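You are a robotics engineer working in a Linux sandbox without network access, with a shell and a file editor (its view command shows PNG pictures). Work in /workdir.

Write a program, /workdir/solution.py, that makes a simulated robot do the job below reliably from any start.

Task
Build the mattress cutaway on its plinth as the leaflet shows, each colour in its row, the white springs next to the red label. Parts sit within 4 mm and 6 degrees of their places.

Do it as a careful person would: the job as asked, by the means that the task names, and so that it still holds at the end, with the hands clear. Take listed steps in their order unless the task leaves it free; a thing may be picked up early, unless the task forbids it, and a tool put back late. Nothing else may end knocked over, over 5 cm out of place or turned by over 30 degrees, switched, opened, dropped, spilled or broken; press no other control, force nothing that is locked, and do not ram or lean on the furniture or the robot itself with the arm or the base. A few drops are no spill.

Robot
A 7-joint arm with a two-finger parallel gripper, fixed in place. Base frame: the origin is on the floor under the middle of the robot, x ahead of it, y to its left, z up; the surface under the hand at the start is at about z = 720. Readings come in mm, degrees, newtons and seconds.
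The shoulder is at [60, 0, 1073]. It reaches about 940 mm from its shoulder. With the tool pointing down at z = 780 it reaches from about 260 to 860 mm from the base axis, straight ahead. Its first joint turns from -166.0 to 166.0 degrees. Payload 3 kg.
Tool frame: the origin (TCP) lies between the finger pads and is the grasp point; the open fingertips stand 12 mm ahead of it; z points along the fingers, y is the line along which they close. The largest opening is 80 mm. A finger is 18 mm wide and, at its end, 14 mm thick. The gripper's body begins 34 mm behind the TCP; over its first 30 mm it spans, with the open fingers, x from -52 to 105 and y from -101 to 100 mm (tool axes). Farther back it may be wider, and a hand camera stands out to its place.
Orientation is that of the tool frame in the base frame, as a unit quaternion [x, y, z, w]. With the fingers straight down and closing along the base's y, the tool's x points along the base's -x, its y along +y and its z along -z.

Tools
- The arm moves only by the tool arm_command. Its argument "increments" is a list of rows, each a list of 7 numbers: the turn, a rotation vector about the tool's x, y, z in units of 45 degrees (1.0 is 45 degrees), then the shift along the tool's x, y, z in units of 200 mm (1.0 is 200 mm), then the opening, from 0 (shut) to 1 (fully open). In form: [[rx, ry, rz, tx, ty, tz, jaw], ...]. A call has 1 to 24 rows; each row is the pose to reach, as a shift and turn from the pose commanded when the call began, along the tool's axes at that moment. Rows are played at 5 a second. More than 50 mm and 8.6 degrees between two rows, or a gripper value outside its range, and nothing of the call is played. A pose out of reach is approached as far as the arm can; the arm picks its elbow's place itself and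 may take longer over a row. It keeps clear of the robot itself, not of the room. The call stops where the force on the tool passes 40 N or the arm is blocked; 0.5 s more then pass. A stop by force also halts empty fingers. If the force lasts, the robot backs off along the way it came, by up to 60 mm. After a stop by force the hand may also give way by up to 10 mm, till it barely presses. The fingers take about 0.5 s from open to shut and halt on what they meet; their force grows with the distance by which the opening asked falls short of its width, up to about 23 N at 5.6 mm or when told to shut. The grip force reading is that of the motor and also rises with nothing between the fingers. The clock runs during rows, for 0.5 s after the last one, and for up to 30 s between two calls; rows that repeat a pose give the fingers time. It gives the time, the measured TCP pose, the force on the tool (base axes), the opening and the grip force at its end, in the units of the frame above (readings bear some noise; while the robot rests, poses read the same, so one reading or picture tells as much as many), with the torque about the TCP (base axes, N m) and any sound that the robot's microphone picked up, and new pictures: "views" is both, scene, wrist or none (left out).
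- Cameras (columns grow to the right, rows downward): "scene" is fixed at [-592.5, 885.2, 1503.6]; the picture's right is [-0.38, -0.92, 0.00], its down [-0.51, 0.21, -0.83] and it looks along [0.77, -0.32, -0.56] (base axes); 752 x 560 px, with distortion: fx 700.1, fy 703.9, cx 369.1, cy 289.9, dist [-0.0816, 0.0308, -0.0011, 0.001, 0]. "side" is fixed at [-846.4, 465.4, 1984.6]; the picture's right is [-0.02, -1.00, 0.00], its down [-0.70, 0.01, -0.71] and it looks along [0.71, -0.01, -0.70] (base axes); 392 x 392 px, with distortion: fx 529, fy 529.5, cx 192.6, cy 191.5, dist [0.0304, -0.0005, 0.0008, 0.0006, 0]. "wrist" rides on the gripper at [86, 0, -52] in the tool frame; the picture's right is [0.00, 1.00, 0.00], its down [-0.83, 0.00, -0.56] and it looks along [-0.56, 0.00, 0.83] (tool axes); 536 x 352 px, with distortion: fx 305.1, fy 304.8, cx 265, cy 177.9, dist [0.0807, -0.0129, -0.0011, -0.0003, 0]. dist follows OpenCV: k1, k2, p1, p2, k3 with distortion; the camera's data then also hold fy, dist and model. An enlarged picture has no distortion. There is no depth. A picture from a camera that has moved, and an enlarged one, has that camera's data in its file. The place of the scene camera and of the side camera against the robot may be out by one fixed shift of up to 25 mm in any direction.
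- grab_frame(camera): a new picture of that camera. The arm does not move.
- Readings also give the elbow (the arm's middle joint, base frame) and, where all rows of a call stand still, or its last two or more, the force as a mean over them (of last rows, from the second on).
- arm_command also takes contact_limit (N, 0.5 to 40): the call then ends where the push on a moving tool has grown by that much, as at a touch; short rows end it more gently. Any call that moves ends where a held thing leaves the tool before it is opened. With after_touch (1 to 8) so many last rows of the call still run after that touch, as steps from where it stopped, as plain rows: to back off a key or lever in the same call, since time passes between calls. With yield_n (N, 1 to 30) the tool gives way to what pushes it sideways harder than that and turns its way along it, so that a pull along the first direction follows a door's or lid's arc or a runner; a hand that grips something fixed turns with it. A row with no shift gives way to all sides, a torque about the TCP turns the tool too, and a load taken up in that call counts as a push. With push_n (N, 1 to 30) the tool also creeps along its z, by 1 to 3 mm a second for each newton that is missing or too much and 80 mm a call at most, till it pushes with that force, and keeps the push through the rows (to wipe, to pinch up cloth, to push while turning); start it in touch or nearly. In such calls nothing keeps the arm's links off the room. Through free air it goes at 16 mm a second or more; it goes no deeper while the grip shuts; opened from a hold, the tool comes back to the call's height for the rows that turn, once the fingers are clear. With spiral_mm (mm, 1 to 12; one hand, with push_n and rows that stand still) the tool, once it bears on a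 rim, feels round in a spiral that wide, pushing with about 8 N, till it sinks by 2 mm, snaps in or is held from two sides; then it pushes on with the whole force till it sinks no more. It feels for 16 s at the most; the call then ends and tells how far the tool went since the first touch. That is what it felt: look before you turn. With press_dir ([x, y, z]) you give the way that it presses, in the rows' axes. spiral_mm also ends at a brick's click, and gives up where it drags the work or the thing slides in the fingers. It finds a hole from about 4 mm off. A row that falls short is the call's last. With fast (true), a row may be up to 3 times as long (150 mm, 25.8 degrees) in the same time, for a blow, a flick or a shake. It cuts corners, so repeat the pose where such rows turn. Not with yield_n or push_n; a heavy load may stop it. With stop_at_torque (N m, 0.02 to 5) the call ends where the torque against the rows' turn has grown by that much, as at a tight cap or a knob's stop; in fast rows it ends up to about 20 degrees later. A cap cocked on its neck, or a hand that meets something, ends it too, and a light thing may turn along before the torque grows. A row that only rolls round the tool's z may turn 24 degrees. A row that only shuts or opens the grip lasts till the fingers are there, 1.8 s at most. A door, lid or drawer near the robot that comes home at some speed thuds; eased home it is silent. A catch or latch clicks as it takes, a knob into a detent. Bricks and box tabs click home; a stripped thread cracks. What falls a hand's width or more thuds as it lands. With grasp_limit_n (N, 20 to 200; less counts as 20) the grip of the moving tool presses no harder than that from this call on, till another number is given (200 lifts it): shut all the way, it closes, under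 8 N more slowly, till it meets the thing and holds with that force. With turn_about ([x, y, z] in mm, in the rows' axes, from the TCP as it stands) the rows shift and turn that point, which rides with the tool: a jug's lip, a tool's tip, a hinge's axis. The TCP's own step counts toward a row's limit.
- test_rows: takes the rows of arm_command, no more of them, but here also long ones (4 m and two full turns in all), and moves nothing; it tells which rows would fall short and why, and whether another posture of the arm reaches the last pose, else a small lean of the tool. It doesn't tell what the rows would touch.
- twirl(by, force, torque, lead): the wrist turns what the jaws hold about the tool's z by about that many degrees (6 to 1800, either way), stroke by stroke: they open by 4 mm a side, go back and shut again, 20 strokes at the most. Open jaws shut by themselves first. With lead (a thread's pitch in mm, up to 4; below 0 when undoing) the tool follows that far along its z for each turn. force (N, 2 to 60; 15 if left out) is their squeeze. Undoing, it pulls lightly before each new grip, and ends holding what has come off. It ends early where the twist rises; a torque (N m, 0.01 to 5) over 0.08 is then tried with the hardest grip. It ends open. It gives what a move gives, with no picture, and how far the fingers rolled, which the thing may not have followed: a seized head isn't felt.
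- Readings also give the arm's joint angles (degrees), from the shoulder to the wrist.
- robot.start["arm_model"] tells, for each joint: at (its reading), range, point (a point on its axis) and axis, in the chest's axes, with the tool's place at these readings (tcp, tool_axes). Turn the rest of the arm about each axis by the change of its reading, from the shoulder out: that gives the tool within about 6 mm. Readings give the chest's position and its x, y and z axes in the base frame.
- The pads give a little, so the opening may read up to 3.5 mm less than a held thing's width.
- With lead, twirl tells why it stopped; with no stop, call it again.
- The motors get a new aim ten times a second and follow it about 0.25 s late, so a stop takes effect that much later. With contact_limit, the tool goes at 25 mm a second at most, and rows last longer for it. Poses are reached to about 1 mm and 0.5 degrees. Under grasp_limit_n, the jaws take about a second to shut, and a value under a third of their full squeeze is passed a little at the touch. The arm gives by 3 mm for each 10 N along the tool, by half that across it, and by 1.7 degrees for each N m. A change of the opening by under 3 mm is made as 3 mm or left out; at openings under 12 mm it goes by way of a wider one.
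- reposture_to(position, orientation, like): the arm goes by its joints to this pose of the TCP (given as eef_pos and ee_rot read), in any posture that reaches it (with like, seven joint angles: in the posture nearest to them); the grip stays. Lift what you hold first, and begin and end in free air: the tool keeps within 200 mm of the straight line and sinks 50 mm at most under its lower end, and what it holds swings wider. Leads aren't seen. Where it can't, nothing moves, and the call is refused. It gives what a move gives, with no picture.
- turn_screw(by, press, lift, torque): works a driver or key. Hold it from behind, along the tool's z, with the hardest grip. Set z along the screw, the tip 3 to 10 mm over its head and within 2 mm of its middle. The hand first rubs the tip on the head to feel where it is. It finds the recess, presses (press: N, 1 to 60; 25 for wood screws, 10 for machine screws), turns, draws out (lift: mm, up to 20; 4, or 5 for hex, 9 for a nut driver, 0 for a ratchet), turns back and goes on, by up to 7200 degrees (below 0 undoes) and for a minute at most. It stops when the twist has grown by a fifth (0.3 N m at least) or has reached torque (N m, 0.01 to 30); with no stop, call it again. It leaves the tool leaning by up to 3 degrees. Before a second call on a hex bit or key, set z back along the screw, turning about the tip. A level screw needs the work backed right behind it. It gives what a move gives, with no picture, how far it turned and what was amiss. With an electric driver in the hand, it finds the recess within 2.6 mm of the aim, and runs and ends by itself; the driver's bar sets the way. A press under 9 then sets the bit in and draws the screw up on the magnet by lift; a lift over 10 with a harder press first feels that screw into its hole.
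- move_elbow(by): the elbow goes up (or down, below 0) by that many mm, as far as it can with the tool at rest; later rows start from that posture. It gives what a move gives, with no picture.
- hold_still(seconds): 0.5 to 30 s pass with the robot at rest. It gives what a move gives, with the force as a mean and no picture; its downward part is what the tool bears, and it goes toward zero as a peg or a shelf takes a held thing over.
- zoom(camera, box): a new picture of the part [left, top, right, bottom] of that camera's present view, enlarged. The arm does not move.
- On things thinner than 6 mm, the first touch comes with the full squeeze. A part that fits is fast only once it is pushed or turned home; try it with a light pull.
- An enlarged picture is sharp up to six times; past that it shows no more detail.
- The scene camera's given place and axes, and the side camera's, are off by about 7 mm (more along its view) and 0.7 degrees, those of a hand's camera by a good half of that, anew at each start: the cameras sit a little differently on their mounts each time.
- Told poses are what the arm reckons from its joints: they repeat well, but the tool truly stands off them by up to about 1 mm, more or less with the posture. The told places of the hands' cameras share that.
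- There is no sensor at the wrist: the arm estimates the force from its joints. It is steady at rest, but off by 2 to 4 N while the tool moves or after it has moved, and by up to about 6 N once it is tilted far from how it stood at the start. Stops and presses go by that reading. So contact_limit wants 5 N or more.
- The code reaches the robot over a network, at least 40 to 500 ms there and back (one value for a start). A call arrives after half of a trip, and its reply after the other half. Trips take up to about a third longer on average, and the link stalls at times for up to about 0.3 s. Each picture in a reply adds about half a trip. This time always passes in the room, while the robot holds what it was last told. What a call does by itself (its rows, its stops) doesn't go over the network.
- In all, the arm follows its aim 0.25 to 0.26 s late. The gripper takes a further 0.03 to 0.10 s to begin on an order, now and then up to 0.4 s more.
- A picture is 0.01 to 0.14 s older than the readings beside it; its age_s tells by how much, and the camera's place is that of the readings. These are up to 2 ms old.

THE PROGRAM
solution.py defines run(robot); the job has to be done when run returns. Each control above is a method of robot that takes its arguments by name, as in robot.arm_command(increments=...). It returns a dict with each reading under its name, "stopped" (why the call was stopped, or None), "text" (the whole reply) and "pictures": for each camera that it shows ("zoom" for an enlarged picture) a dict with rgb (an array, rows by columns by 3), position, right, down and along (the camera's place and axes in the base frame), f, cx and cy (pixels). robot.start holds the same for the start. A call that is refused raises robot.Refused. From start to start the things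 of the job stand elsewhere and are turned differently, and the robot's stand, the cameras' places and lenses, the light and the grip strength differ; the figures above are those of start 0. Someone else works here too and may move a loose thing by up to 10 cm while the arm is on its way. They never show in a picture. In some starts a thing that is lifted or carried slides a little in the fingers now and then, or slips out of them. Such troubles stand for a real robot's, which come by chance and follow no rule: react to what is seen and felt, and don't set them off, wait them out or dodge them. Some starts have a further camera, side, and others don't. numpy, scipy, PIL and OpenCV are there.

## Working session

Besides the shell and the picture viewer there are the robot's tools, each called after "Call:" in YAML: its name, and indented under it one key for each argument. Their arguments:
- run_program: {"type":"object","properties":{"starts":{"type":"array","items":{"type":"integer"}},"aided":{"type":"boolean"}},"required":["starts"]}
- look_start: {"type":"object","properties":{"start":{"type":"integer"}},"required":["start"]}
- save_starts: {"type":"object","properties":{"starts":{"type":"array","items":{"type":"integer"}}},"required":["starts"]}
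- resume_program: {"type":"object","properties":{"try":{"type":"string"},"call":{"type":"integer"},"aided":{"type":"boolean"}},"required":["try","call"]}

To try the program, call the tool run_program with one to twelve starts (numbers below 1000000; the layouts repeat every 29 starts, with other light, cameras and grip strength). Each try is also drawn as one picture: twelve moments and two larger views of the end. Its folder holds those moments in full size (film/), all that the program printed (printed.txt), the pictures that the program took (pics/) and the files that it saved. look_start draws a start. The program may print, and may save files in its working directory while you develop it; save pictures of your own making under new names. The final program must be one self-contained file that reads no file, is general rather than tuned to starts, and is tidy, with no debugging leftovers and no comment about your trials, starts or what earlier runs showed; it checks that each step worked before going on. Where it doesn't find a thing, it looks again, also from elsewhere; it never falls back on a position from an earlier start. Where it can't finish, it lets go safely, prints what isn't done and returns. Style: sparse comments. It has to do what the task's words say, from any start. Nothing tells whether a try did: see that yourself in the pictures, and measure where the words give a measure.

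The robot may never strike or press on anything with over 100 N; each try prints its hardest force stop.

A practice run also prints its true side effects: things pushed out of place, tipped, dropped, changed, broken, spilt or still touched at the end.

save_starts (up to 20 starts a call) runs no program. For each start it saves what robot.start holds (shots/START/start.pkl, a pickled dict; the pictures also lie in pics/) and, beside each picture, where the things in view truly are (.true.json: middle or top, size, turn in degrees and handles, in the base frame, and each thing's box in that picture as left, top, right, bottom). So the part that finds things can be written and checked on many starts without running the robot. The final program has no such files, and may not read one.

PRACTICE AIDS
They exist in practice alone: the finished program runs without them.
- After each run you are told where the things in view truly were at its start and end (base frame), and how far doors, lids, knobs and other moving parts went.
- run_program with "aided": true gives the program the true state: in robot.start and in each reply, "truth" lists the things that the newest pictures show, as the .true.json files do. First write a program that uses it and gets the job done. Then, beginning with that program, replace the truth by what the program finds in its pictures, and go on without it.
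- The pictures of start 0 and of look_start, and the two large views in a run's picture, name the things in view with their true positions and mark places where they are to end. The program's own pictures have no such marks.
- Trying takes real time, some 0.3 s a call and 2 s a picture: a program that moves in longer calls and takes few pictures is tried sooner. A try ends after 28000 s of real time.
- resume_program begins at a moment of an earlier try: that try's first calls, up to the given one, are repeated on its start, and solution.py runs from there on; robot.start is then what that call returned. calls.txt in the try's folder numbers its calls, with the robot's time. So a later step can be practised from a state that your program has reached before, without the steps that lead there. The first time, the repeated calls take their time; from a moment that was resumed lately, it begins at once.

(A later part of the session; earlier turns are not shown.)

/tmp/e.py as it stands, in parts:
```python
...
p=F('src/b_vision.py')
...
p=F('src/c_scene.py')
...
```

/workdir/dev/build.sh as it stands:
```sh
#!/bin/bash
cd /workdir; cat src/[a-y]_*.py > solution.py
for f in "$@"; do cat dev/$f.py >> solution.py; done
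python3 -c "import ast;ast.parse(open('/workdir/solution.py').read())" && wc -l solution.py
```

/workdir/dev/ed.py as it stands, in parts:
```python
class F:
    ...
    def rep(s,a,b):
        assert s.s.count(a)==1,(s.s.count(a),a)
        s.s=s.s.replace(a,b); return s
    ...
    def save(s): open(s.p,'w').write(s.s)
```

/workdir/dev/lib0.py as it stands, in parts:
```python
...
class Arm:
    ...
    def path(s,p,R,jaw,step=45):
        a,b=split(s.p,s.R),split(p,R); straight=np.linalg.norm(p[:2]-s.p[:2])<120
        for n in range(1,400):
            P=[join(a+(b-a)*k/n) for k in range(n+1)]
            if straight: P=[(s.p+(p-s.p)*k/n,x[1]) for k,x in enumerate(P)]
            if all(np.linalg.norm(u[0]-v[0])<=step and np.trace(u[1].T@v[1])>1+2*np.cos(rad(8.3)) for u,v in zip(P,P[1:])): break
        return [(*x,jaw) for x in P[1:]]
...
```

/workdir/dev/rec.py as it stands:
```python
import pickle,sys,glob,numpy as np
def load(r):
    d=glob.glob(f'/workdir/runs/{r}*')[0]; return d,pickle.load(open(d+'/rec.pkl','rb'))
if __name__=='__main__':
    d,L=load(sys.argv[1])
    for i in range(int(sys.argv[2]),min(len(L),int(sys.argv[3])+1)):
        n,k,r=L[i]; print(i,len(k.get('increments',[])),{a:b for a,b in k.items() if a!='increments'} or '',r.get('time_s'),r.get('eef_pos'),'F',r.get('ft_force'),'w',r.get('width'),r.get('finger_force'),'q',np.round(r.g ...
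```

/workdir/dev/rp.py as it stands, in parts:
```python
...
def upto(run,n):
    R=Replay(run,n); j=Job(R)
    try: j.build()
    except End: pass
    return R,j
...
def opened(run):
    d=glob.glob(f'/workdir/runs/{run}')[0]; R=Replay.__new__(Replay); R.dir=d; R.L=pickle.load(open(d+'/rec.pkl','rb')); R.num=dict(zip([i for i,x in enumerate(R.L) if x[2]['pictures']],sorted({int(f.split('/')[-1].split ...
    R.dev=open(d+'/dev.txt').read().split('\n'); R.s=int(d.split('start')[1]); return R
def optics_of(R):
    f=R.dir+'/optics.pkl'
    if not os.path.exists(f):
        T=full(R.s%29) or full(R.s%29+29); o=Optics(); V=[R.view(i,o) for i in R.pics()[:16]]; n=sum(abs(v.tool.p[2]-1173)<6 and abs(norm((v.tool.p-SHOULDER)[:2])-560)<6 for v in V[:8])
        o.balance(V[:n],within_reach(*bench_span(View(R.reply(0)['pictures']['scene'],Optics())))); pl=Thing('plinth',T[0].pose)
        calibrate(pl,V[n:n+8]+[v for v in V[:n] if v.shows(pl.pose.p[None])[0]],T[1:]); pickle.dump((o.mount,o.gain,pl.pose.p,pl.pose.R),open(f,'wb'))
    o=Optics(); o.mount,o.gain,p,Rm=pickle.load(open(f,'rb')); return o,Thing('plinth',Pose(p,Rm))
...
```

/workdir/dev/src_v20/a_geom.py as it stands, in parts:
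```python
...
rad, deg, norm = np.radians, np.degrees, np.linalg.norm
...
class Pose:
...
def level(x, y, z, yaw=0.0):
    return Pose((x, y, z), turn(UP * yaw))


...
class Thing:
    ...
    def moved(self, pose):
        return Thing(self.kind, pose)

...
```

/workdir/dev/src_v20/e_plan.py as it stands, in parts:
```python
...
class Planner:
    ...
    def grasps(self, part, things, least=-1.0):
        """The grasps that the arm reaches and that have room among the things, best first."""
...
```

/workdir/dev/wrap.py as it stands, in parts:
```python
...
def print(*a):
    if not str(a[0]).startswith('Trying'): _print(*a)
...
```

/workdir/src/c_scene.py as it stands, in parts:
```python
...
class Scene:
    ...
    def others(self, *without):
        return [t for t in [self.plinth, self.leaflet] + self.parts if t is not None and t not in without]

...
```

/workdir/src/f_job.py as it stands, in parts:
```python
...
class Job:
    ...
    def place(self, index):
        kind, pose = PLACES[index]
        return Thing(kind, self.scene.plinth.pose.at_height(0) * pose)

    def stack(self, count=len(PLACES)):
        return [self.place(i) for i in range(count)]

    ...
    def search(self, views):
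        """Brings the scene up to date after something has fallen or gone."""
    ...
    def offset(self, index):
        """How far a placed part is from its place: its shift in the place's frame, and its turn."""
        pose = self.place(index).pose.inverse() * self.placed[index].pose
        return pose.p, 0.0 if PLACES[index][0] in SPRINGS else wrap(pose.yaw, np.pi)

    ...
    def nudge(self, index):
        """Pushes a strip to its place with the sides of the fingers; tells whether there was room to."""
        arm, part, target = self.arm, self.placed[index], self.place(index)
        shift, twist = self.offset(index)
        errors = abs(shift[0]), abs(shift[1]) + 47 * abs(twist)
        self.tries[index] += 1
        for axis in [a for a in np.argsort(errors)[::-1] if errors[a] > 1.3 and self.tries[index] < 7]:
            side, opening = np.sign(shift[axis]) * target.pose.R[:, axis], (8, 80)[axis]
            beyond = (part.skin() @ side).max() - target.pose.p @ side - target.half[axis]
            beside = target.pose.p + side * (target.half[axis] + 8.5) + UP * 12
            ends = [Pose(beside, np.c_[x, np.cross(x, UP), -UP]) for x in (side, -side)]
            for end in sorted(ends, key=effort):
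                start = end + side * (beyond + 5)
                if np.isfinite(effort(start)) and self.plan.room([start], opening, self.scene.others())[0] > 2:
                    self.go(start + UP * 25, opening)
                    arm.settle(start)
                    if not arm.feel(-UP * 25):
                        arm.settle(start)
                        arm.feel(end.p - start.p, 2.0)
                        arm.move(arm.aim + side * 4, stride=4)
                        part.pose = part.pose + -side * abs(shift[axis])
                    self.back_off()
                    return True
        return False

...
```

Call:
run_program:
  starts: [303,304,305,306,307,308]
  aided: true

```text
start 303: the program ran to its end; ended at 1199 s after 446 calls; force stops 1, the hardest at 40 N; side effects: none; picture: runs/036_start303/film.png
truly, at the start (base frame, mm): sample plinth middle [422.0, 319.0, 736.0], turned 33.0 degrees; pocket spring middle [162.0, 489.0, 762.0], turned 125.0 degrees; pocket spring middle [36.0, 505.0, 762.0], turned 95.0 degrees; pocket spring middle [345.0, 508.0, 762.0], turned 55.0 degrees; pocket spring middle [192.0, 376.0, 762.0], turned 179.0 degrees; pocket spring middle [268.0, 711.0, 762.0], turned 64.0 degrees; pocket spring middle [268.0, 434.0, 762.0], turned -133.0 degrees; pocket spring middle [271.0, 575.0, 762.0], turned 43.0 degrees; pocket spring middle [115.0, 434.0, 762.0], turned 37.0 degrees; pocket spring middle [138.0, 590.0, 762.0], turned 74.0 degrees; foam edge rail middle [813.0, 25.0, 762.0], turned -40.0 degrees; foam edge rail middle [746.0, 55.0, 762.0], turned -52.0 degrees; foam strip middle [569.0, 61.0, 731.0], turned -45.0 degrees; foam strip middle [626.0, 162.0, 731.0],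 turned -39.0 degrees; foam strip middle [525.0, 4.0, 731.0], turned -46.0 degrees; quilted top panel middle [769.0, 270.0, 738.0], turned 66.0 degrees
truly, at the end (base frame, mm): sample plinth middle [422.0, 319.0, 736.0], turned 34.0 degrees; pocket spring middle [378.0, 289.0, 784.0], turned 54.0 degrees; pocket spring middle [348.0, 334.0, 784.0], turned -31.0 degrees; pocket spring middle [392.0, 364.0, 784.0], turned -59.0 degrees; pocket spring middle [437.0, 393.0, 784.0], turned -10.0 degrees; foam edge rail middle [334.0, 262.0, 786.0], turned 34.0 degrees; foam edge rail middle [502.0, 371.0, 784.0], turned 34.0 degrees; foam strip middle [452.0, 274.0, 840.0], turned -146.0 degrees; foam strip middle [425.0, 322.0, 838.0], turned -146.0 degrees; foam strip middle [392.0, 364.0, 840.0], turned 33.0 degrees; quilted top panel middle [408.0, 343.0, 869.0], turned 34.0 degrees; mattress cutaway leaflet middle [529.0, 587.0, 853.0], turned -47.0 degrees
The cutaway is built.
calls 447 robot s 1196 cpu 77

start 304: the program ran to its end; ended at 1671 s after 653 calls; force stops 0; side effects: none; picture: runs/036_start304/film.png
truly, at the start (base frame, mm): sample plinth middle [470.0, 409.0, 736.0], turned 130.0 degrees; pocket spring middle [245.0, 653.0, 762.0], turned -25.0 degrees; pocket spring middle [46.0, 602.0, 762.0], turned 148.0 degrees; pocket spring middle [402.0, 620.0, 762.0], turned 62.0 degrees; pocket spring middle [238.0, 449.0, 762.0], turned -118.0 degrees; pocket spring middle [289.0, 787.0, 762.0], turned 24.0 degrees; pocket spring middle [340.0, 559.0, 762.0], turned 99.0 degrees; pocket spring middle [336.0, 686.0, 762.0], turned -11.0 degrees; pocket spring middle [205.0, 539.0, 762.0], turned 52.0 degrees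; pocket spring middle [172.0, 701.0, 762.0], turned -116.0 degrees; foam edge rail middle [716.0, 54.0, 762.0], turned -44.0 degrees; foam edge rail middle [862.0, 135.0, 762.0], turned 84.0 degrees; foam strip middle [610.0, 145.0, 731.0], turned -49.0 degrees; foam strip middle [679.0, 239.0, 731.0], turned -36.0 degrees; foam strip middle [530.0, 100.0, 731.0], turned -49.0 degrees; quilted top panel middle [761.0, 322.0, 738.0], turned -47.0 degrees
truly, at the end (base frame, mm): sample plinth middle [470.0, 409.0, 736.0], turned 130.0 degrees; pocket spring middle [428.0, 374.0, 784.0], turned -6.0 degrees; pocket spring middle [464.0, 333.0, 784.0], turned 51.0 degrees; pocket spring middle [393.0, 415.0, 784.0], turned -129.0 degrees; foam edge rail middle [532.0, 337.0, 784.0], turned -50.0 degrees; foam edge rail middle [401.0, 489.0, 786.0], turned 130.0 degrees; foam strip middle [509.0, 443.0, 840.0], turned -50.0 degrees; foam strip middle [472.0, 406.0, 838.0], turned -50.0 degrees; foam strip middle [427.0, 373.0, 840.0], turned -50.0 degrees; quilted top panel middle [639.0, 199.0, 738.0], turned -150.0 degrees; mattress cutaway leaflet middle [591.0, 660.0, 853.0], turned -42.0 degrees
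Not done: blue, blue, blue, cream, panel.
calls 654 robot s 1669 cpu 133

start 305: the program ran to its end; ended at 859 s after 349 calls; force stops 0; side effects: none; picture: runs/036_start305/film.png
truly, at the start (base frame, mm): sample plinth middle [397.0, 408.0, 736.0], turned -52.0 degrees; pocket spring middle [236.0, 642.0, 762.0], turned 25.0 degrees; pocket spring middle [17.0, 628.0, 762.0], turned 11.0 degrees; pocket spring middle [344.0, 615.0, 762.0], turned 10.0 degrees; pocket spring middle [166.0, 495.0, 762.0], turned 91.0 degrees; pocket spring middle [313.0, 696.0, 762.0], turned -133.0 degrees; pocket spring middle [264.0, 551.0, 762.0], turned 108.0 degrees; pocket spring middle [177.0, 754.0, 762.0], turned 23.0 degrees; pocket spring middle [111.0, 560.0, 762.0], turned 69.0 degrees; pocket spring middle [88.0, 699.0, 762.0], turned 105.0 degrees; foam edge rail middle [673.0, 63.0, 762.0], turned -53.0 degrees; foam edge rail middle [871.0, 188.0, 762.0], turned 56.0 degrees; foam strip middle [562.0, 205.0, 731.0], turned -44.0 degrees; foam strip middle [660.0, 260.0, 731.0], turned -55.0 degrees; foam strip middle [516.0, 134.0, 731.0], turned -43.0 degrees; quilted top panel middle [746.0, 374.0, 738.0], turned -49.0 degrees
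truly, at the end (base frame, mm): sample plinth middle [397.0, 408.0, 736.0], turned -52.0 degrees; pocket spring middle [321.0, 417.0, 784.0], turned -6.0 degrees; pocket spring middle [387.0, 333.0, 784.0], turned 40.0 degrees; pocket spring middle [354.0, 374.0, 784.0], turned 35.0 degrees; foam edge rail middle [330.0, 493.0, 786.0], turned -52.0 degrees; foam edge rail middle [456.0, 335.0, 785.0], turned -51.0 degrees; foam strip middle [353.0, 374.0, 838.0], turned -51.0 degrees; foam strip middle [397.0, 407.0, 838.0], turned -52.0 degrees; foam strip middle [438.0, 441.0, 838.0], turned -51.0 degrees; quilted top panel middle [418.0, 424.0, 868.0], turned -52.0 degrees; mattress cutaway leaflet middle [557.0, 675.0, 853.0], turned -44.0 degrees
The cutaway is built.
calls 350 robot s 858 cpu 74

start 306: the program ran to its end; ended at 1288 s after 545 calls; force stops 0; side effects: none; picture: runs/036_start306/film.png
truly, at the start (base frame, mm): sample plinth middle [417.0, 414.0, 736.0], turned -47.0 degrees; pocket spring middle [224.0, 633.0, 762.0], turned -58.0 degrees; pocket spring middle [48.0, 650.0, 762.0], turned -130.0 degrees; pocket spring middle [375.0, 614.0, 762.0], turned 45.0 degrees; pocket spring middle [194.0, 477.0, 762.0], turned -50.0 degrees; pocket spring middle [262.0, 849.0, 762.0], turned 63.0 degrees; pocket spring middle [263.0, 561.0, 762.0], turned -17.0 degrees; pocket spring middle [282.0, 695.0, 762.0], turned -63.0 degrees; pocket spring middle [114.0, 531.0, 762.0], turned 93.0 degrees; pocket spring middle [140.0, 736.0, 762.0], turned -142.0 degrees; foam edge rail middle [658.0, 74.0, 762.0], turned -45.0 degrees; foam edge rail middle [745.0, 69.0, 762.0], turned -65.0 degrees; foam strip middle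 [580.0, 209.0, 731.0], turned -40.0 degrees; foam strip middle [685.0, 300.0, 731.0], turned -35.0 degrees; foam strip middle [506.0, 143.0, 731.0], turned -51.0 degrees; quilted top panel middle [783.0, 430.0, 738.0], turned 117.0 degrees
truly, at the end (base frame, mm): sample plinth middle [417.0, 414.0, 736.0], turned -47.0 degrees; pocket spring middle [415.0, 339.0, 784.0], turned -2.0 degrees; pocket spring middle [340.0, 417.0, 784.0], turned -176.0 degrees; pocket spring middle [378.0, 377.0, 784.0], turned 77.0 degrees; foam edge rail middle [488.0, 338.0, 786.0], turned -47.0 degrees; foam edge rail middle [351.0, 484.0, 785.0], turned -47.0 degrees; foam strip middle [372.0, 381.0, 838.0], turned -47.0 degrees; foam strip middle [416.0, 415.0, 840.0], turned -46.0 degrees; foam strip middle [456.0, 453.0, 840.0], turned -47.0 degrees; quilted top panel middle [436.0, 435.0, 869.0], turned 133.0 degrees; mattress cutaway leaflet middle [534.0, 698.0, 853.0], turned -39.0 degrees
Not done: pink (off its place).
calls 546 robot s 1287 cpu 98

start 307: the program ran to its end; ended at 1052 s after 389 calls; force stops 0; side effects: none; picture: runs/036_start307/film.png
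truly, at the start (base frame, mm): sample plinth middle [492.0, 388.0, 736.0], turned 170.0 degrees; pocket spring middle [250.0, 572.0, 762.0], turned -19.0 degrees; pocket spring middle [124.0, 579.0, 762.0], turned 20.0 degrees; pocket spring middle [364.0, 567.0, 762.0], turned 126.0 degrees; pocket spring middle [277.0, 307.0, 762.0], turned 0.0 degrees; pocket spring middle [363.0, 741.0, 762.0], turned 54.0 degrees; pocket spring middle [247.0, 447.0, 762.0], turned -24.0 degrees; pocket spring middle [311.0, 684.0, 762.0], turned 100.0 degrees; pocket spring middle [197.0, 510.0, 762.0], turned 88.0 degrees; pocket spring middle [187.0, 634.0, 762.0], turned 171.0 degrees; foam edge rail middle [776.0, -29.0, 762.0], turned -123.0 degrees; foam edge rail middle [916.0, 172.0, 762.0], turned 164.0 degrees; foam strip middle [643.0, 123.0, 731.0], turned -45.0 degrees; foam strip middle [712.0, 183.0, 731.0], turned -48.0 degrees; foam strip middle [592.0, 74.0, 731.0], turned -46.0 degrees; quilted top panel middle [788.0, 287.0, 738.0], turned -44.0 degrees
truly, at the end (base frame, mm): sample plinth middle [492.0, 388.0, 736.0], turned 170.0 degrees; pocket spring middle [429.0, 346.0, 784.0], turned 149.0 degrees; pocket spring middle [534.0, 326.0, 784.0], turned -33.0 degrees; pocket spring middle [482.0, 335.0, 784.0], turned -162.0 degrees; foam edge rail middle [586.0, 373.0, 784.0], turned -10.0 degrees; foam edge rail middle [397.0, 405.0, 784.0], turned 170.0 degrees; foam strip middle [500.0, 441.0, 838.0], turned -10.0 degrees; foam strip middle [492.0, 388.0, 838.0], turned -10.0 degrees; foam strip middle [482.0, 335.0, 838.0], turned -10.0 degrees; quilted top panel middle [485.0, 361.0, 867.0], turned -10.0 degrees; mattress cutaway leaflet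 middle [643.0, 615.0, 853.0], turned -45.0 degrees
The cutaway is built.
calls 390 robot s 1049 cpu 81

start 308: the program ran to its end; ended at 1261 s after 570 calls; force stops 0; side effects: none; picture: runs/036_start308/film.png
truly, at the start (base frame, mm): sample plinth middle [342.0, 542.0, 736.0], turned -71.0 degrees; pocket spring middle [110.0, 717.0, 762.0], turned 155.0 degrees; pocket spring middle [-27.0, 692.0, 762.0], turned 52.0 degrees; pocket spring middle [230.0, 717.0, 762.0], turned 90.0 degrees; pocket spring middle [99.0, 587.0, 762.0], turned 165.0 degrees; pocket spring middle [233.0, 841.0, 762.0], turned 126.0 degrees; pocket spring middle [167.0, 645.0, 762.0], turned -53.0 degrees; pocket spring middle [162.0, 793.0, 762.0], turned 19.0 degrees; pocket spring middle [21.0, 626.0, 762.0], turned 19.0 degrees; pocket spring middle [18.0, 752.0, 762.0], turned -135.0 degrees; foam edge rail middle [687.0, 168.0, 762.0], turned -166.0 degrees; foam edge rail middle [830.0, 331.0, 762.0], turned 164.0 degrees; foam strip middle [493.0, 282.0, 731.0], turned -41.0 degrees; foam strip middle [559.0, 349.0, 731.0], turned -41.0 degrees; foam strip middle [445.0, 203.0, 731.0], turned -37.0 degrees; quilted top panel middle [713.0, 447.0, 738.0], turned 29.0 degrees
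truly, at the end (base frame, mm): sample plinth middle [342.0, 542.0, 736.0], turned -71.0 degrees; pocket spring middle [274.0, 576.0, 784.0], turned 93.0 degrees; pocket spring middle [308.0, 474.0, 784.0], turned 68.0 degrees; pocket spring middle [291.0, 525.0, 784.0], turned 167.0 degrees; foam edge rail middle [310.0, 633.0, 784.0], turned -71.0 degrees; foam edge rail middle [372.0, 452.0, 784.0], turned 109.0 degrees; foam strip middle [291.0, 525.0, 838.0], turned -71.0 degrees; foam strip middle [342.0, 541.0, 838.0], turned -71.0 degrees; foam strip middle [393.0, 560.0, 838.0], turned -71.0 degrees; quilted top panel middle [368.0, 552.0, 867.0], turned 109.0 degrees; mattress cutaway leaflet middle [513.0, 739.0, 853.0], turned -44.0 degrees
The cutaway is built.
calls 571 robot s 1260 cpu 90
```

```bash
cd /workdir && grep "TROUBLE\|INJECT" runs/035_*/dev.txt runs/036_*/dev.txt | cut -c6-150 | awk -F: '{if($1!=p)print $1; p=$1; $1=""; print}' | head -90; echo; for d in runs/0[1-3]*; do grep -q "INJECT" $d/dev.txt 2>/dev/null || grep -H "NUDGE" $d/dev.txt 2>/dev/null; done | python3 -c "
import sys,re
a=[]
for l in sys.stdin:
    m=re.search(r\"'\[ *(-?[\d.]+) +(-?[\d.]+)\",l)
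    if m: a.append((abs(float(m[1])),abs(float(m[2])),l[5:17]))
print(len(a),sorted(a)[-14:])"; ls -d runs/* | wc -l
```

```text
035_start282/dev.txt
   TROUBLE c190 the blue part does not go down [5.6, 5.1, 9.9, 9.9, 9.8, 10.2]
035_start285/dev.txt
   TROUBLE c70 the green part is no longer where it was 
   TROUBLE c258 the cream part has slipped out 
   TROUBLE c341 the arm fell short 
036_start303/dev.txt
   TROUBLE c161 the green part is no longer where it was 
 INJECT off
036_start304/dev.txt
   TROUBLE c58 stopped in row 10  the held thing left the tool; the commanded pose is now the measured one 
 INJECT off
   TROUBLE c486 stopped in row 5  the held thing left the tool; the commanded pose is now the measured one 
   TROUBLE c586 there is no room to grasp the cream part 
   TROUBLE c596 there is no room to grasp the cream part 
   TROUBLE c606 there is no room to grasp the cream part 
   TROUBLE c616 there is no room to grasp the cream part 
   TROUBLE c626 there is no room to grasp the cream part 
   TROUBLE c636 there is no room to grasp the cream part 
   TROUBLE c648 there is no room to grasp the cream part 
036_start305/dev.txt
 INJECT off
036_start306/dev.txt
   TROUBLE c67 the green part is no longer where it was 
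 INJECT off
036_start307/dev.txt
   TROUBLE c66 the green part is no longer where it was 
   TROUBLE c127 stopped in row 10  the held thing left the tool; the commanded pose is now the measured one 
   TROUBLE c297 stopped in row 16  the held thing left the tool; the commanded pose is now the measured one 
 INJECT off
036_start308/dev.txt
   TROUBLE c133 the green part does not go down [3.5, 6.4, 6.4, 6.4, 6.3, 6.3]
   TROUBLE c315 stopped in row 7  the held thing left the tool; the commanded pose is now the measured one 
   TROUBLE c412 stopped in row 4  the held thing left the tool; the commanded pose is now the measured one 
 INJECT off
   TROUBLE c477 stopped in row 2  the held thing left the tool; the commanded pose is now the measured one 

21 [(0.7, 1.0, '023_start240'), (0.7, 3.6, '022_start213'), (1.2, 0.2, '016_start106'), (1.2, 0.8, '035_start285'), (1.4, 0.3, '023_start240'), (1.6, 2.7, '018_start120'), (1.8, 1.6, '014_start13/'), (3.9, 2.3, '035_start285'), (4.9, 0.7, '034_start293'), (13.2, 2.5, '035_start285'), (21.0, 0.6, '035_start285'), (41.2, 1.5, '035_start285'), (45.3, 0.2, '035_start285'), (48.2, 0.4, '035_start285')]
184
```

```bash
cd /workdir && python3 - <<'E'
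import sys; sys.path.insert(0,'dev')
from ed import F
f=F('src/f_job.py')
f.rep('''        """Pushes a strip to its place with the sides of the fingers; tells whether there was room to."""
        arm, part, target = self.arm, self.placed[index], self.place(index)
        shift, twist = self.offset(index)
''','''        """Pushes a strip with the sides of the fingers, to its place or to where it can be grasped; tells if it did."""
        arm, part, target = self.arm, self.placed[index], self.place(index)
        shift, twist = self.offset(index)
        if abs(shift[0]) > 19:
            # An end that has left its rail would tip the rail over on the way back.
            if self.plan.grasps(part, self.scene.others(part), 0.0):
                return False
            further = np.array([np.copysign(62, shift[0]), shift[1], 0])
            target, shift, twist = target.moved(target.pose * Pose(further)), shift - further, 0.0
''')
f.save()
E
cd dev; python3 - <<'E'
from rp import *
R=opened('036_start303'); o,pl=optics_of(R)
R2,j=upto('036_start303',40)
s=j.scene
for idx in (11,12,13):
  for d in (20,30,45,52,56,62,-20,-45,-52,-56,-62):
    st=j.stack(idx+1); st[-1]=st[-1].moved(st[-1].pose*level(d,0,0)); s.parts=st
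    g=j.plan.grasps(st[-1],s.others(st[-1]),0.0)
    print(idx,d,len(g),(round(g[0].room,1),round(g[0].cost,1),g[0].hold.p.round(),round(deg(np.arccos(-g[0].tool.R[2,2])))) if g else '')
E
```

```text
11 20 123 (np.float64(8.0), np.float64(3.5), array([0., 0., 9.]), 0)
11 30 119 (np.float64(8.0), np.float64(3.5), array([0., 0., 9.]), 0)
11 45 116 (np.float64(8.0), np.float64(3.5), array([0., 0., 9.]), 0)
11 52 114 (np.float64(8.0), np.float64(3.5), array([0., 0., 9.]), 0)
11 56 112 (np.float64(8.0), np.float64(3.5), array([0., 0., 9.]), 0)
11 62 113 (np.float64(8.0), np.float64(3.5), array([0., 0., 9.]), 0)
11 -20 126 (np.float64(8.0), np.float64(3.5), array([0., 0., 9.]), 0)
11 -45 127 (np.float64(8.0), np.float64(3.5), array([0., 0., 9.]), 0)
11 -52 127 (np.float64(8.0), np.float64(3.5), array([0., 0., 9.]), 0)
11 -56 128 (np.float64(8.0), np.float64(3.5), array([0., 0., 9.]), 0)
11 -62 130 (np.float64(8.0), np.float64(3.5), array([0., 0., 9.]), 0)
12 20 0 
12 30 0 
12 45 0 
12 52 4 (np.float64(1.4), np.float64(19.4), array([66.,  0., -2.]), 10)
12 56 12 (np.float64(5.0), np.float64(10.3), array([65.,  0.,  9.]), 0)
12 62 11 (np.float64(9.0), np.float64(8.3), array([65.,  0.,  9.]), 0)
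12 -20 0 
12 -45 0 
12 -52 4 (np.float64(1.4), np.float64(19.4), array([-66.,   0.,  -2.]), 10)
12 -56 15 (np.float64(5.0), np.float64(10.3), array([-65.,   0.,   9.]), 0)
12 -62 19 (np.float64(9.0), np.float64(8.3), array([-65.,   0.,   9.]), 0)
13 20 0 
13 30 0 
13 45 0 
13 52 4 (np.float64(1.4), np.float64(19.3), array([66.,  0., -2.]), 10)
13 56 12 (np.float64(5.0), np.float64(10.3), array([65.,  0.,  9.]), 0)
13 62 12 (np.float64(9.0), np.float64(8.3), array([65.,  0.,  9.]), 0)
13 -20 0 
13 -45 0 
13 -52 4 (np.float64(1.4), np.float64(19.3), array([-66.,   0.,  -2.]), 10)
13 -56 15 (np.float64(5.0), np.float64(10.3), array([-65.,   0.,   9.]), 0)
13 -62 19 (np.float64(9.0), np.float64(8.3), array([-65.,   0.,   9.]), 0)
```

```bash
cd /workdir && dev/build.sh wrap inject
```

```text
1659 solution.py
```

Call:
run_program:
  starts: [303,304,305,306]
  aided: true

```text
start 303: the program ran to its end; ended at 1164 s after 431 calls; force stops 3, the hardest at 40 N; side effects: none; picture: runs/037_start303/film.png
truly, at the start (base frame, mm): sample plinth middle [422.0, 319.0, 736.0], turned 33.0 degrees; pocket spring middle [162.0, 489.0, 762.0], turned 125.0 degrees; pocket spring middle [36.0, 505.0, 762.0], turned 95.0 degrees; pocket spring middle [345.0, 508.0, 762.0], turned 55.0 degrees; pocket spring middle [192.0, 376.0, 762.0], turned 179.0 degrees; pocket spring middle [268.0, 711.0, 762.0], turned 64.0 degrees; pocket spring middle [268.0, 434.0, 762.0], turned -133.0 degrees; pocket spring middle [271.0, 575.0, 762.0], turned 43.0 degrees; pocket spring middle [115.0, 434.0, 762.0], turned 37.0 degrees; pocket spring middle [138.0, 590.0, 762.0], turned 74.0 degrees; foam edge rail middle [813.0, 25.0, 762.0], turned -40.0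 degrees; foam edge rail middle [746.0, 55.0, 762.0], turned -52.0 degrees; foam strip middle [569.0, 61.0, 731.0], turned -45.0 degrees; foam strip middle [626.0, 162.0, 731.0], turned -39.0 degrees; foam strip middle [525.0, 4.0, 731.0], turned -46.0 degrees; quilted top panel middle [769.0, 270.0, 738.0], turned 66.0 degrees
truly, at the end (base frame, mm): sample plinth middle [422.0, 319.0, 736.0], turned 33.0 degrees; pocket spring middle [348.0, 334.0, 784.0], turned -17.0 degrees; pocket spring middle [393.0, 364.0, 784.0], turned -10.0 degrees; pocket spring middle [437.0, 393.0, 784.0], turned 8.0 degrees; foam edge rail middle [341.0, 266.0, 784.0], turned 33.0 degrees; foam edge rail middle [502.0, 371.0, 784.0], turned 33.0 degrees; foam strip middle [452.0, 273.0, 838.0], turned -147.0 degrees; foam strip middle [422.0, 319.0, 838.0], turned -147.0 degrees; foam strip middle [392.0, 363.0, 838.0], turned -146.0 degrees; quilted top panel middle [408.0, 341.0, 867.0], turned 34.0 degrees; mattress cutaway leaflet middle [529.0, 587.0, 853.0], turned -47.0 degrees
The cutaway is built.
calls 432 robot s 1161 cpu 77

start 304: the program ran to its end; ended at 1051 s after 413 calls; force stops 0; side effects: none; picture: runs/037_start304/film.png
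truly, at the start (base frame, mm): sample plinth middle [470.0, 409.0, 736.0], turned 130.0 degrees; pocket spring middle [245.0, 653.0, 762.0], turned -25.0 degrees; pocket spring middle [46.0, 602.0, 762.0], turned 148.0 degrees; pocket spring middle [402.0, 620.0, 762.0], turned 62.0 degrees; pocket spring middle [238.0, 449.0, 762.0], turned -118.0 degrees; pocket spring middle [289.0, 787.0, 762.0], turned 24.0 degrees; pocket spring middle [340.0, 559.0, 762.0], turned 99.0 degrees; pocket spring middle [336.0, 686.0, 762.0], turned -11.0 degrees; pocket spring middle [205.0, 539.0, 762.0], turned 52.0 degrees; pocket spring middle [172.0, 701.0, 762.0], turned -116.0 degrees; foam edge rail middle [716.0, 54.0, 762.0], turned -44.0 degrees; foam edge rail middle [862.0, 135.0, 762.0], turned 84.0 degrees; foam strip middle [610.0, 145.0, 731.0], turned -49.0 degrees; foam strip middle [679.0, 239.0, 731.0], turned -36.0 degrees; foam strip middle [530.0, 100.0, 731.0], turned -49.0 degrees; quilted top panel middle [761.0, 322.0, 738.0], turned -47.0 degrees
truly, at the end (base frame, mm): sample plinth middle [470.0, 409.0, 736.0], turned 130.0 degrees; pocket spring middle [429.0, 374.0, 784.0], turned -6.0 degrees; pocket spring middle [393.0, 414.0, 784.0], turned 35.0 degrees; pocket spring middle [463.0, 334.0, 784.0], turned -120.0 degrees; foam edge rail middle [532.0, 336.0, 784.0], turned -49.0 degrees; foam edge rail middle [407.0, 483.0, 784.0], turned 130.0 degrees; foam strip middle [511.0, 444.0, 838.0], turned -49.0 degrees; foam strip middle [469.0, 410.0, 838.0], turned -50.0 degrees; foam strip middle [428.0, 373.0, 838.0], turned -49.0 degrees; quilted top panel middle [449.0, 390.0, 867.0], turned -50.0 degrees; mattress cutaway leaflet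 middle [591.0, 660.0, 853.0], turned -42.0 degrees
The cutaway is built.
calls 414 robot s 1049 cpu 79

start 305: the program ran to its end; ended at 1020 s after 433 calls; force stops 0; side effects: none; picture: runs/037_start305/film.png
truly, at the start (base frame, mm): sample plinth middle [397.0, 408.0, 736.0], turned -52.0 degrees; pocket spring middle [236.0, 642.0, 762.0], turned 25.0 degrees; pocket spring middle [17.0, 628.0, 762.0], turned 11.0 degrees; pocket spring middle [344.0, 615.0, 762.0], turned 10.0 degrees; pocket spring middle [166.0, 495.0, 762.0], turned 91.0 degrees; pocket spring middle [313.0, 696.0, 762.0], turned -133.0 degrees; pocket spring middle [264.0, 551.0, 762.0], turned 108.0 degrees; pocket spring middle [177.0, 754.0, 762.0], turned 23.0 degrees; pocket spring middle [111.0, 560.0, 762.0], turned 69.0 degrees; pocket spring middle [88.0, 699.0, 762.0], turned 105.0 degrees; foam edge rail middle [673.0, 63.0, 762.0], turned -53.0 degrees; foam edge rail middle [871.0, 188.0, 762.0], turned 56.0 degrees; foam strip middle [562.0, 205.0, 731.0], turned -44.0 degrees; foam strip middle [660.0, 260.0, 731.0], turned -55.0 degrees; foam strip middle [516.0, 134.0, 731.0], turned -43.0 degrees; quilted top panel middle [746.0, 374.0, 738.0], turned -49.0 degrees
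truly, at the end (base frame, mm): sample plinth middle [397.0, 408.0, 736.0], turned -52.0 degrees; pocket spring middle [388.0, 331.0, 784.0], turned -108.0 degrees; pocket spring middle [320.0, 418.0, 784.0], turned -39.0 degrees; pocket spring middle [355.0, 374.0, 784.0], turned -53.0 degrees; foam edge rail middle [337.0, 483.0, 784.0], turned -52.0 degrees; foam edge rail middle [456.0, 333.0, 784.0], turned -51.0 degrees; foam strip middle [354.0, 375.0, 838.0], turned -51.0 degrees; foam strip middle [397.0, 408.0, 838.0], turned -51.0 degrees; foam strip middle [439.0, 442.0, 838.0], turned -52.0 degrees; quilted top panel middle [417.0, 425.0, 867.0], turned -51.0 degrees; mattress cutaway leaflet middle [557.0, 675.0, 853.0], turned -44.0 degrees
The cutaway is built.
calls 434 robot s 1018 cpu 78

start 306: the program ran to its end; ended at 940 s after 392 calls; force stops 0; side effects: none; picture: runs/037_start306/film.png
truly, at the start (base frame, mm): sample plinth middle [417.0, 414.0, 736.0], turned -47.0 degrees; pocket spring middle [224.0, 633.0, 762.0], turned -58.0 degrees; pocket spring middle [48.0, 650.0, 762.0], turned -130.0 degrees; pocket spring middle [375.0, 614.0, 762.0], turned 45.0 degrees; pocket spring middle [194.0, 477.0, 762.0], turned -50.0 degrees; pocket spring middle [262.0, 849.0, 762.0], turned 63.0 degrees; pocket spring middle [263.0, 561.0, 762.0], turned -17.0 degrees; pocket spring middle [282.0, 695.0, 762.0], turned -63.0 degrees; pocket spring middle [114.0, 531.0, 762.0], turned 93.0 degrees; pocket spring middle [140.0, 736.0, 762.0], turned -142.0 degrees; foam edge rail middle [658.0, 74.0, 762.0], turned -45.0 degrees; foam edge rail middle [745.0, 69.0, 762.0], turned -65.0 degrees; foam strip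 middle [580.0, 209.0, 731.0], turned -40.0 degrees; foam strip middle [685.0, 300.0, 731.0], turned -35.0 degrees; foam strip middle [506.0, 143.0, 731.0], turned -51.0 degrees; quilted top panel middle [783.0, 430.0, 738.0], turned 117.0 degrees
truly, at the end (base frame, mm): sample plinth middle [417.0, 414.0, 736.0], turned -47.0 degrees; pocket spring middle [340.0, 417.0, 784.0], turned -83.0 degrees; pocket spring middle [413.0, 338.0, 784.0], turned 83.0 degrees; pocket spring middle [377.0, 377.0, 784.0], turned -4.0 degrees; foam edge rail middle [482.0, 345.0, 784.0], turned -47.0 degrees; foam edge rail middle [352.0, 485.0, 784.0], turned -47.0 degrees; foam strip middle [376.0, 378.0, 838.0], turned -47.0 degrees; foam strip middle [417.0, 413.0, 838.0], turned -47.0 degrees; foam strip middle [456.0, 451.0, 838.0], turned -47.0 degrees; quilted top panel middle [437.0, 433.0, 867.0], turned 133.0 degrees; mattress cutaway leaflet middle [534.0, 698.0, 853.0], turned -39.0 degrees
The cutaway is built.
calls 393 robot s 939 cpu 73
```

```bash
cd /workdir && grep -H "STOP\|TROUBLE\|NUDGE\|INJECT" runs/037_*/dev.txt | cut -c6-230; grep -H "STOP" runs/035_start281/dev.txt runs/036_start303/dev.txt | cut -c6-230; grep "pick-check" runs/03[67]_*/dev.txt | awk '$7<0.7'
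```

```text
037_start303/dev.txt:  TROUBLE c82 the green part has just been moved 
037_start303/dev.txt:  STOP call 134 stopped in row 11: the force on the tool passed its limit at 40 N (the readings are from after the stop); the commanded pose is now the measured one
037_start303/dev.txt:  STOP call 172 stopped in row 8: the force on the tool passed its limit at 40 N (the readings are from after the stop); the commanded pose is now the measured one
037_start303/dev.txt:  STOP call 178 stopped in row 8: the force on the tool passed its limit at 40 N (the readings are from after the stop); the commanded pose is now the measured one
037_start303/dev.txt:  STOP call 271 stopped in row 1: the held thing left the tool; the commanded pose is now the measured one
037_start303/dev.txt:  STOP call 299 stopped in row 1: the held thing left the tool; the commanded pose is now the measured one
037_start303/dev.txt:INJECT off
037_start303/dev.txt:    NUDGE c321 12 (array([38.8, -0.7]), np.float64(-0.2), '[39.1 -0.7  0. ] y0.0 t0') True
037_start303/dev.txt:    NUDGE c330 12 (array([59.6, -0.2]), np.float64(-0.0), '[-1.6 53.8  0.5] y1.0 t0') False
037_start303/dev.txt:  STOP call 338 stopped in row 1: the held thing left the tool; the commanded pose is now the measured one
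037_start303/dev.txt:  STOP call 363 stopped in row 1: the held thing left the tool; the commanded pose is now the measured one
037_start303/dev.txt:  STOP call 386 stopped in row 1: the held thing left the tool; the commanded pose is now the measured one
037_start304/dev.txt:  STOP call 159 stopped in row 21: the held thing left the tool; the commanded pose is now the measured one
037_start304/dev.txt:  TROUBLE c159 stopped in row 21: the held thing left the tool; the commanded pose is now the measured one 
037_start304/dev.txt:  STOP call 196 stopped in row 15: the held thing left the tool; the commanded pose is now the measured one
037_start304/dev.txt:  TROUBLE c196 stopped in row 15: the held thing left the tool; the commanded pose is now the measured one 
037_start304/dev.txt:INJECT off
037_start304/dev.txt:    NUDGE c310 12 (array([-28.8,   0.4]), np.float64(-0.5), '[-28.4   0.6   0. ] y0.0 t0') True
037_start304/dev.txt:    NUDGE c318 12 (array([-61.7,  -0.9]), np.float64(0.1), '[ 0.6 54.7  0. ] y1.0 t0') False
037_start305/dev.txt:  STOP call 221 stopped in row 7: the held thing left the tool; the commanded pose is now the measured one
037_start305/dev.txt:  TROUBLE c221 stopped in row 7: the held thing left the tool; the commanded pose is now the measured one 
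037_start305/dev.txt:INJECT off
037_start305/dev.txt:    NUDGE c312 11 (array([34.7, -1.1]), np.float64(0.0), '[34.1 -1.   0. ] y1.0 t0') False
037_start306/dev.txt:INJECT off
037_start306/dev.txt:    NUDGE c309 13 (array([-34.7,  -0.6]), np.float64(-0.1), '[-34.9  -0.9   0. ] y0.0 t0') True
037_start306/dev.txt:    NUDGE c317 13 (array([-62. ,  -0.6]), np.float64(0.2), '[ 0.9 53.3  0. ] y0.0 t0') False
035_start281/dev.txt:  STOP call 216 stopped in row 1: the held thing left the tool; the commanded pose is now the measured one
035_start281/dev.txt:  STOP call 319 stopped in row 9: the force on the tool passed its limit at 40 N (the readings are from after the stop); the commanded pose is now the measured one
035_start281/dev.txt:  STOP call 344 stopped in row 1: the held thing left the tool; the commanded pose is now the measured one
035_start281/dev.txt:  STOP call 390 stopped in row 1: the held thing left the tool; the commanded pose is now the measured one
036_start303/dev.txt:  STOP call 143 stopped in row 10: the force on the tool passed its limit at 40 N (the readings are from after the stop); the commanded pose is now the measured one
036_start303/dev.txt:  STOP call 289 stopped in row 1: the held thing left the tool; the commanded pose is now the measured one
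036_start303/dev.txt:  STOP call 316 stopped in row 1: the held thing left the tool; the commanded pose is now the measured one
036_start303/dev.txt:  STOP call 401 stopped in row 1: the held thing left the tool; the commanded pose is now the measured one
036_start303/dev.txt:  STOP call 402 stopped in row 2: the held thing left the tool; the commanded pose is now the measured one
runs/037_start303/dev.txt:pick-check c82 green sight 1.00 share 0.00 n 0 shift 0.0 True
```

```bash
cd /workdir/dev && for r in "037_start303 131 138" "037_start303 170 182" "035_start281 316 323"; do echo == $r; python3 rec.py $r | cut -c1-200; done; grep -A2 "pick c12[0-9]\|pick c13[0-9]\|pick c16[0-9]\|pick c17[0-9]" ../runs/037_start303/dev.txt | cut -c1-160; grep "put c3[12]\|pick c3[012]" ../runs/035_start281/dev.txt
```

```text
== 037_start303 131 138
131 3  373.0 [382.0, 292.4, 915.3] F [0.7, -2.5, 0.3] w 45.3 42.0 q [32, -2, 10, 146, 1, 41, -132] 
132 1 {'views': 'wrist'} 374.2 [382.0, 292.3, 915.5] F [0.7, -2.5, 0.4] w 45.3 40.4 q [32, -2, 10, 146, 1, 41, -132] 
133 16 {'contact_limit': 7.0} 378.7 [381.6, 291.6, 836.9] F [0.2, -1.9, 1.3] w 45.3 40.9 q [32, 10, 10, 147, -2, 28, -130] 
134 11 {'contact_limit': 7.0} 382.1 [381.8, 291.9, 820.4] F [0.4, 0.1, 0.0] w 45.3 40.8 q [32, 13, 10, 146, -4, 26, -129] stopped in row 11: the force on the tool passed its limit at 40 N (the
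135 1  383.8 [381.8, 291.9, 820.4] F [0.4, 0.1, -0.1] w 51.3 0.1 q [32, 13, 10, 146, -4, 26, -129] 
136 7  386.2 [382.1, 291.6, 860.3] F [-0.6, -1.0, -0.8] w 51.3 0.0 q [31, 6, 11, 147, -1, 32, -130] 
137 14  390.1 [375.5, 324.0, 987.7] F [-0.6, -1.7, 0.8] w 80.1 0.1 q [21, -16, 29, 153, -39, 30, -90] 
138 1 {'views': 'wrist'} 391.4 [375.3, 324.1, 987.7] F [-0.9, -1.6, 0.9] w 80.1 0.1 q [21, -16, 29, 153, -38, 30, -90] 
== 037_start303 170 182
170 2  480.4 [423.1, 319.0, 839.5] F [1.0, -2.0, -2.0] w 43.2 37.3 q [38, 14, 3, 141, -2, 25, -121] 
171 1 {'contact_limit': 7.0} 481.6 [423.7, 318.8, 835.9] F [1.0, -0.6, 0.4] w 43.2 37.5 q [38, 15, 3, 140, -2, 25, -121] 
172 11 {'contact_limit': 7.0} 484.2 [423.5, 319.7, 826.1] F [0.0, -1.5, -0.1] w 43.2 38.3 q [38, 16, 3, 140, -2, 24, -121] stopped in row 8: the force on the tool passed its limit at 40 N (the 
173 5 {'contact_limit': 7.0} 485.9 [423.7, 319.6, 825.9] F [0.7, -2.0, 1.8] w 43.2 37.9 q [38, 16, 3, 140, -2, 24, -121] stopped in row 4: the force on the tool changed by as much as was aske
174 4  487.7 [423.8, 318.9, 840.3] F [0.6, -1.9, -0.7] w 43.2 37.3 q [37, 14, 4, 140, -2, 26, -121] 
175 2  489.1 [422.1, 317.6, 839.9] F [1.0, -1.3, -1.0] w 43.2 37.2 q [37, 14, 4, 141, -2, 25, -121] 
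176 2  490.5 [420.8, 317.3, 839.9] F [1.4, -2.5, -0.6] w 43.2 38.0 q [37, 14, 4, 141, -2, 25, -121] 
177 1 {'contact_limit': 7.0} 491.8 [420.8, 317.1, 835.3] F [0.2, -2.4, 0.9] w 43.2 37.8 q [37, 15, 4, 141, -2, 24, -121] 
178 11 {'contact_limit': 7.0} 494.2 [420.6, 317.2, 826.0] F [-0.1, -0.9, 0.6] w 43.2 37.4 q [37, 16, 4, 141, -2, 23, -120] stopped in row 8: the force on the tool passed its limit at 40 N (the 
179 5 {'contact_limit': 7.0} 495.9 [420.7, 317.3, 826.0] F [0.5, -1.1, 1.3] w 43.2 37.5 q [37, 16, 4, 141, -2, 23, -120] stopped in row 4: the force on the tool changed by as much as was aske
180 4  497.8 [420.4, 317.1, 839.7] F [0.9, -1.9, -0.1] w 43.2 37.8 q [37, 14, 4, 141, -2, 25, -121] 
181 2  499.2 [421.4, 318.5, 839.6] F [-0.2, -1.4, 1.3] w 43.2 37.8 q [37, 14, 4, 141, -2, 25, -121] 
182 2  500.6 [420.8, 319.4, 839.7] F [0.0, -1.2, 1.9] w 43.2 37.6 q [37, 14, 4, 141, -2, 25, -120] 
== 035_start281 316 323
316 1 {'contact_limit': 7.0} 713.3 [455.9, 321.7, 835.2] F [-0.6, 0.8, -0.3] w 44.1 37.0 q [8, 21, 29, 134, -21, 29, -121] 
317 2  714.4 [454.9, 321.9, 835.5] F [-0.4, 0.5, -1.0] w 44.1 37.3 q [8, 21, 29, 135, -21, 29, -121] 
318 2  715.5 [454.6, 320.9, 835.3] F [0.1, 0.5, -1.3] w 44.1 37.1 q [8, 21, 29, 135, -21, 29, -121] 
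319 11 {'contact_limit': 7.0} 718.1 [455.2, 320.2, 823.9] F [-0.1, 0.1, 0.4] w 44.1 37.5 q [9, 22, 28, 134, -23, 27, -120] stopped in row 9: the force on the tool passed its limit at 40 N (the 
320 4 {'contact_limit': 7.0} 719.4 [455.2, 320.3, 823.9] F [-0.8, 0.5, 1.2] w 44.1 37.1 q [9, 22, 28, 134, -23, 28, -120] stopped in row 3: the force on the tool changed by as much as was aske
321 4  720.9 [455.3, 320.6, 837.2] F [-0.7, 1.2, 0.5] w 44.1 37.3 q [7, 20, 30, 135, -21, 29, -121] 
322 2  722.0 [455.6, 321.6, 837.2] F [0.0, 1.2, 0.1] w 44.1 36.7 q [8, 21, 30, 135, -21, 29, -121] 
323 2  723.2 [455.8, 322.6, 838.1] F [0.1, -0.1, -0.3] w 44.1 37.6 q [8, 21, 30, 134, -21, 29, -121] 
pick c129 t364 blue err [0.3 1.2 0. ] y0.0 t0 w 45.3 41.0 st [41. -0. -0.] str 317 el 1359
  STOP call 134 stopped in row 11: the force on the tool passed its limit at 40 N (the readings are from after the stop); the commanded pose is now the measured
  put c134 blue  inhand [-1. -0.  0.] t0 gap [-0.2] tip [ 5. -0.]
--
pick c161 t456 blue err [0.6 1.4 0. ] y0.0 t0 w 45.0 41.0 st [17. -0.  0.] str 397 el 1339
  STOP call 172 stopped in row 8: the force on the tool passed its limit at 40 N (the readings are from after the stop); the commanded pose is now the measured 
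  STOP call 178 stopped in row 8: the force on the tool passed its limit at 40 N (the readings are from after the stop); the commanded pose is now the measured 
  put c326 white  inhand [ 0. -0. -0.] t0 gap [4.8, 4.7, 4.6, 4.9, 5.0, 4.6] tip [0. 0.]
```

```bash
cd /workdir && mkdir -p dev/src_v21 && cp src/* dev/src_v21/ && dev/build.sh && md5sum solution.py && cp solution.py dev/solution_038.py && python3 -m pyflakes solution.py 2>&1 | head; awk 'length>121' solution.py | wc -l; diff dev/solution_033.py solution.py | grep -c '^[<>]'
```

```text
1494 solution.py
b9774049a0cc317581ceac87eb712320  solution.py
python3.13: No module named pyflakes
0
35
```

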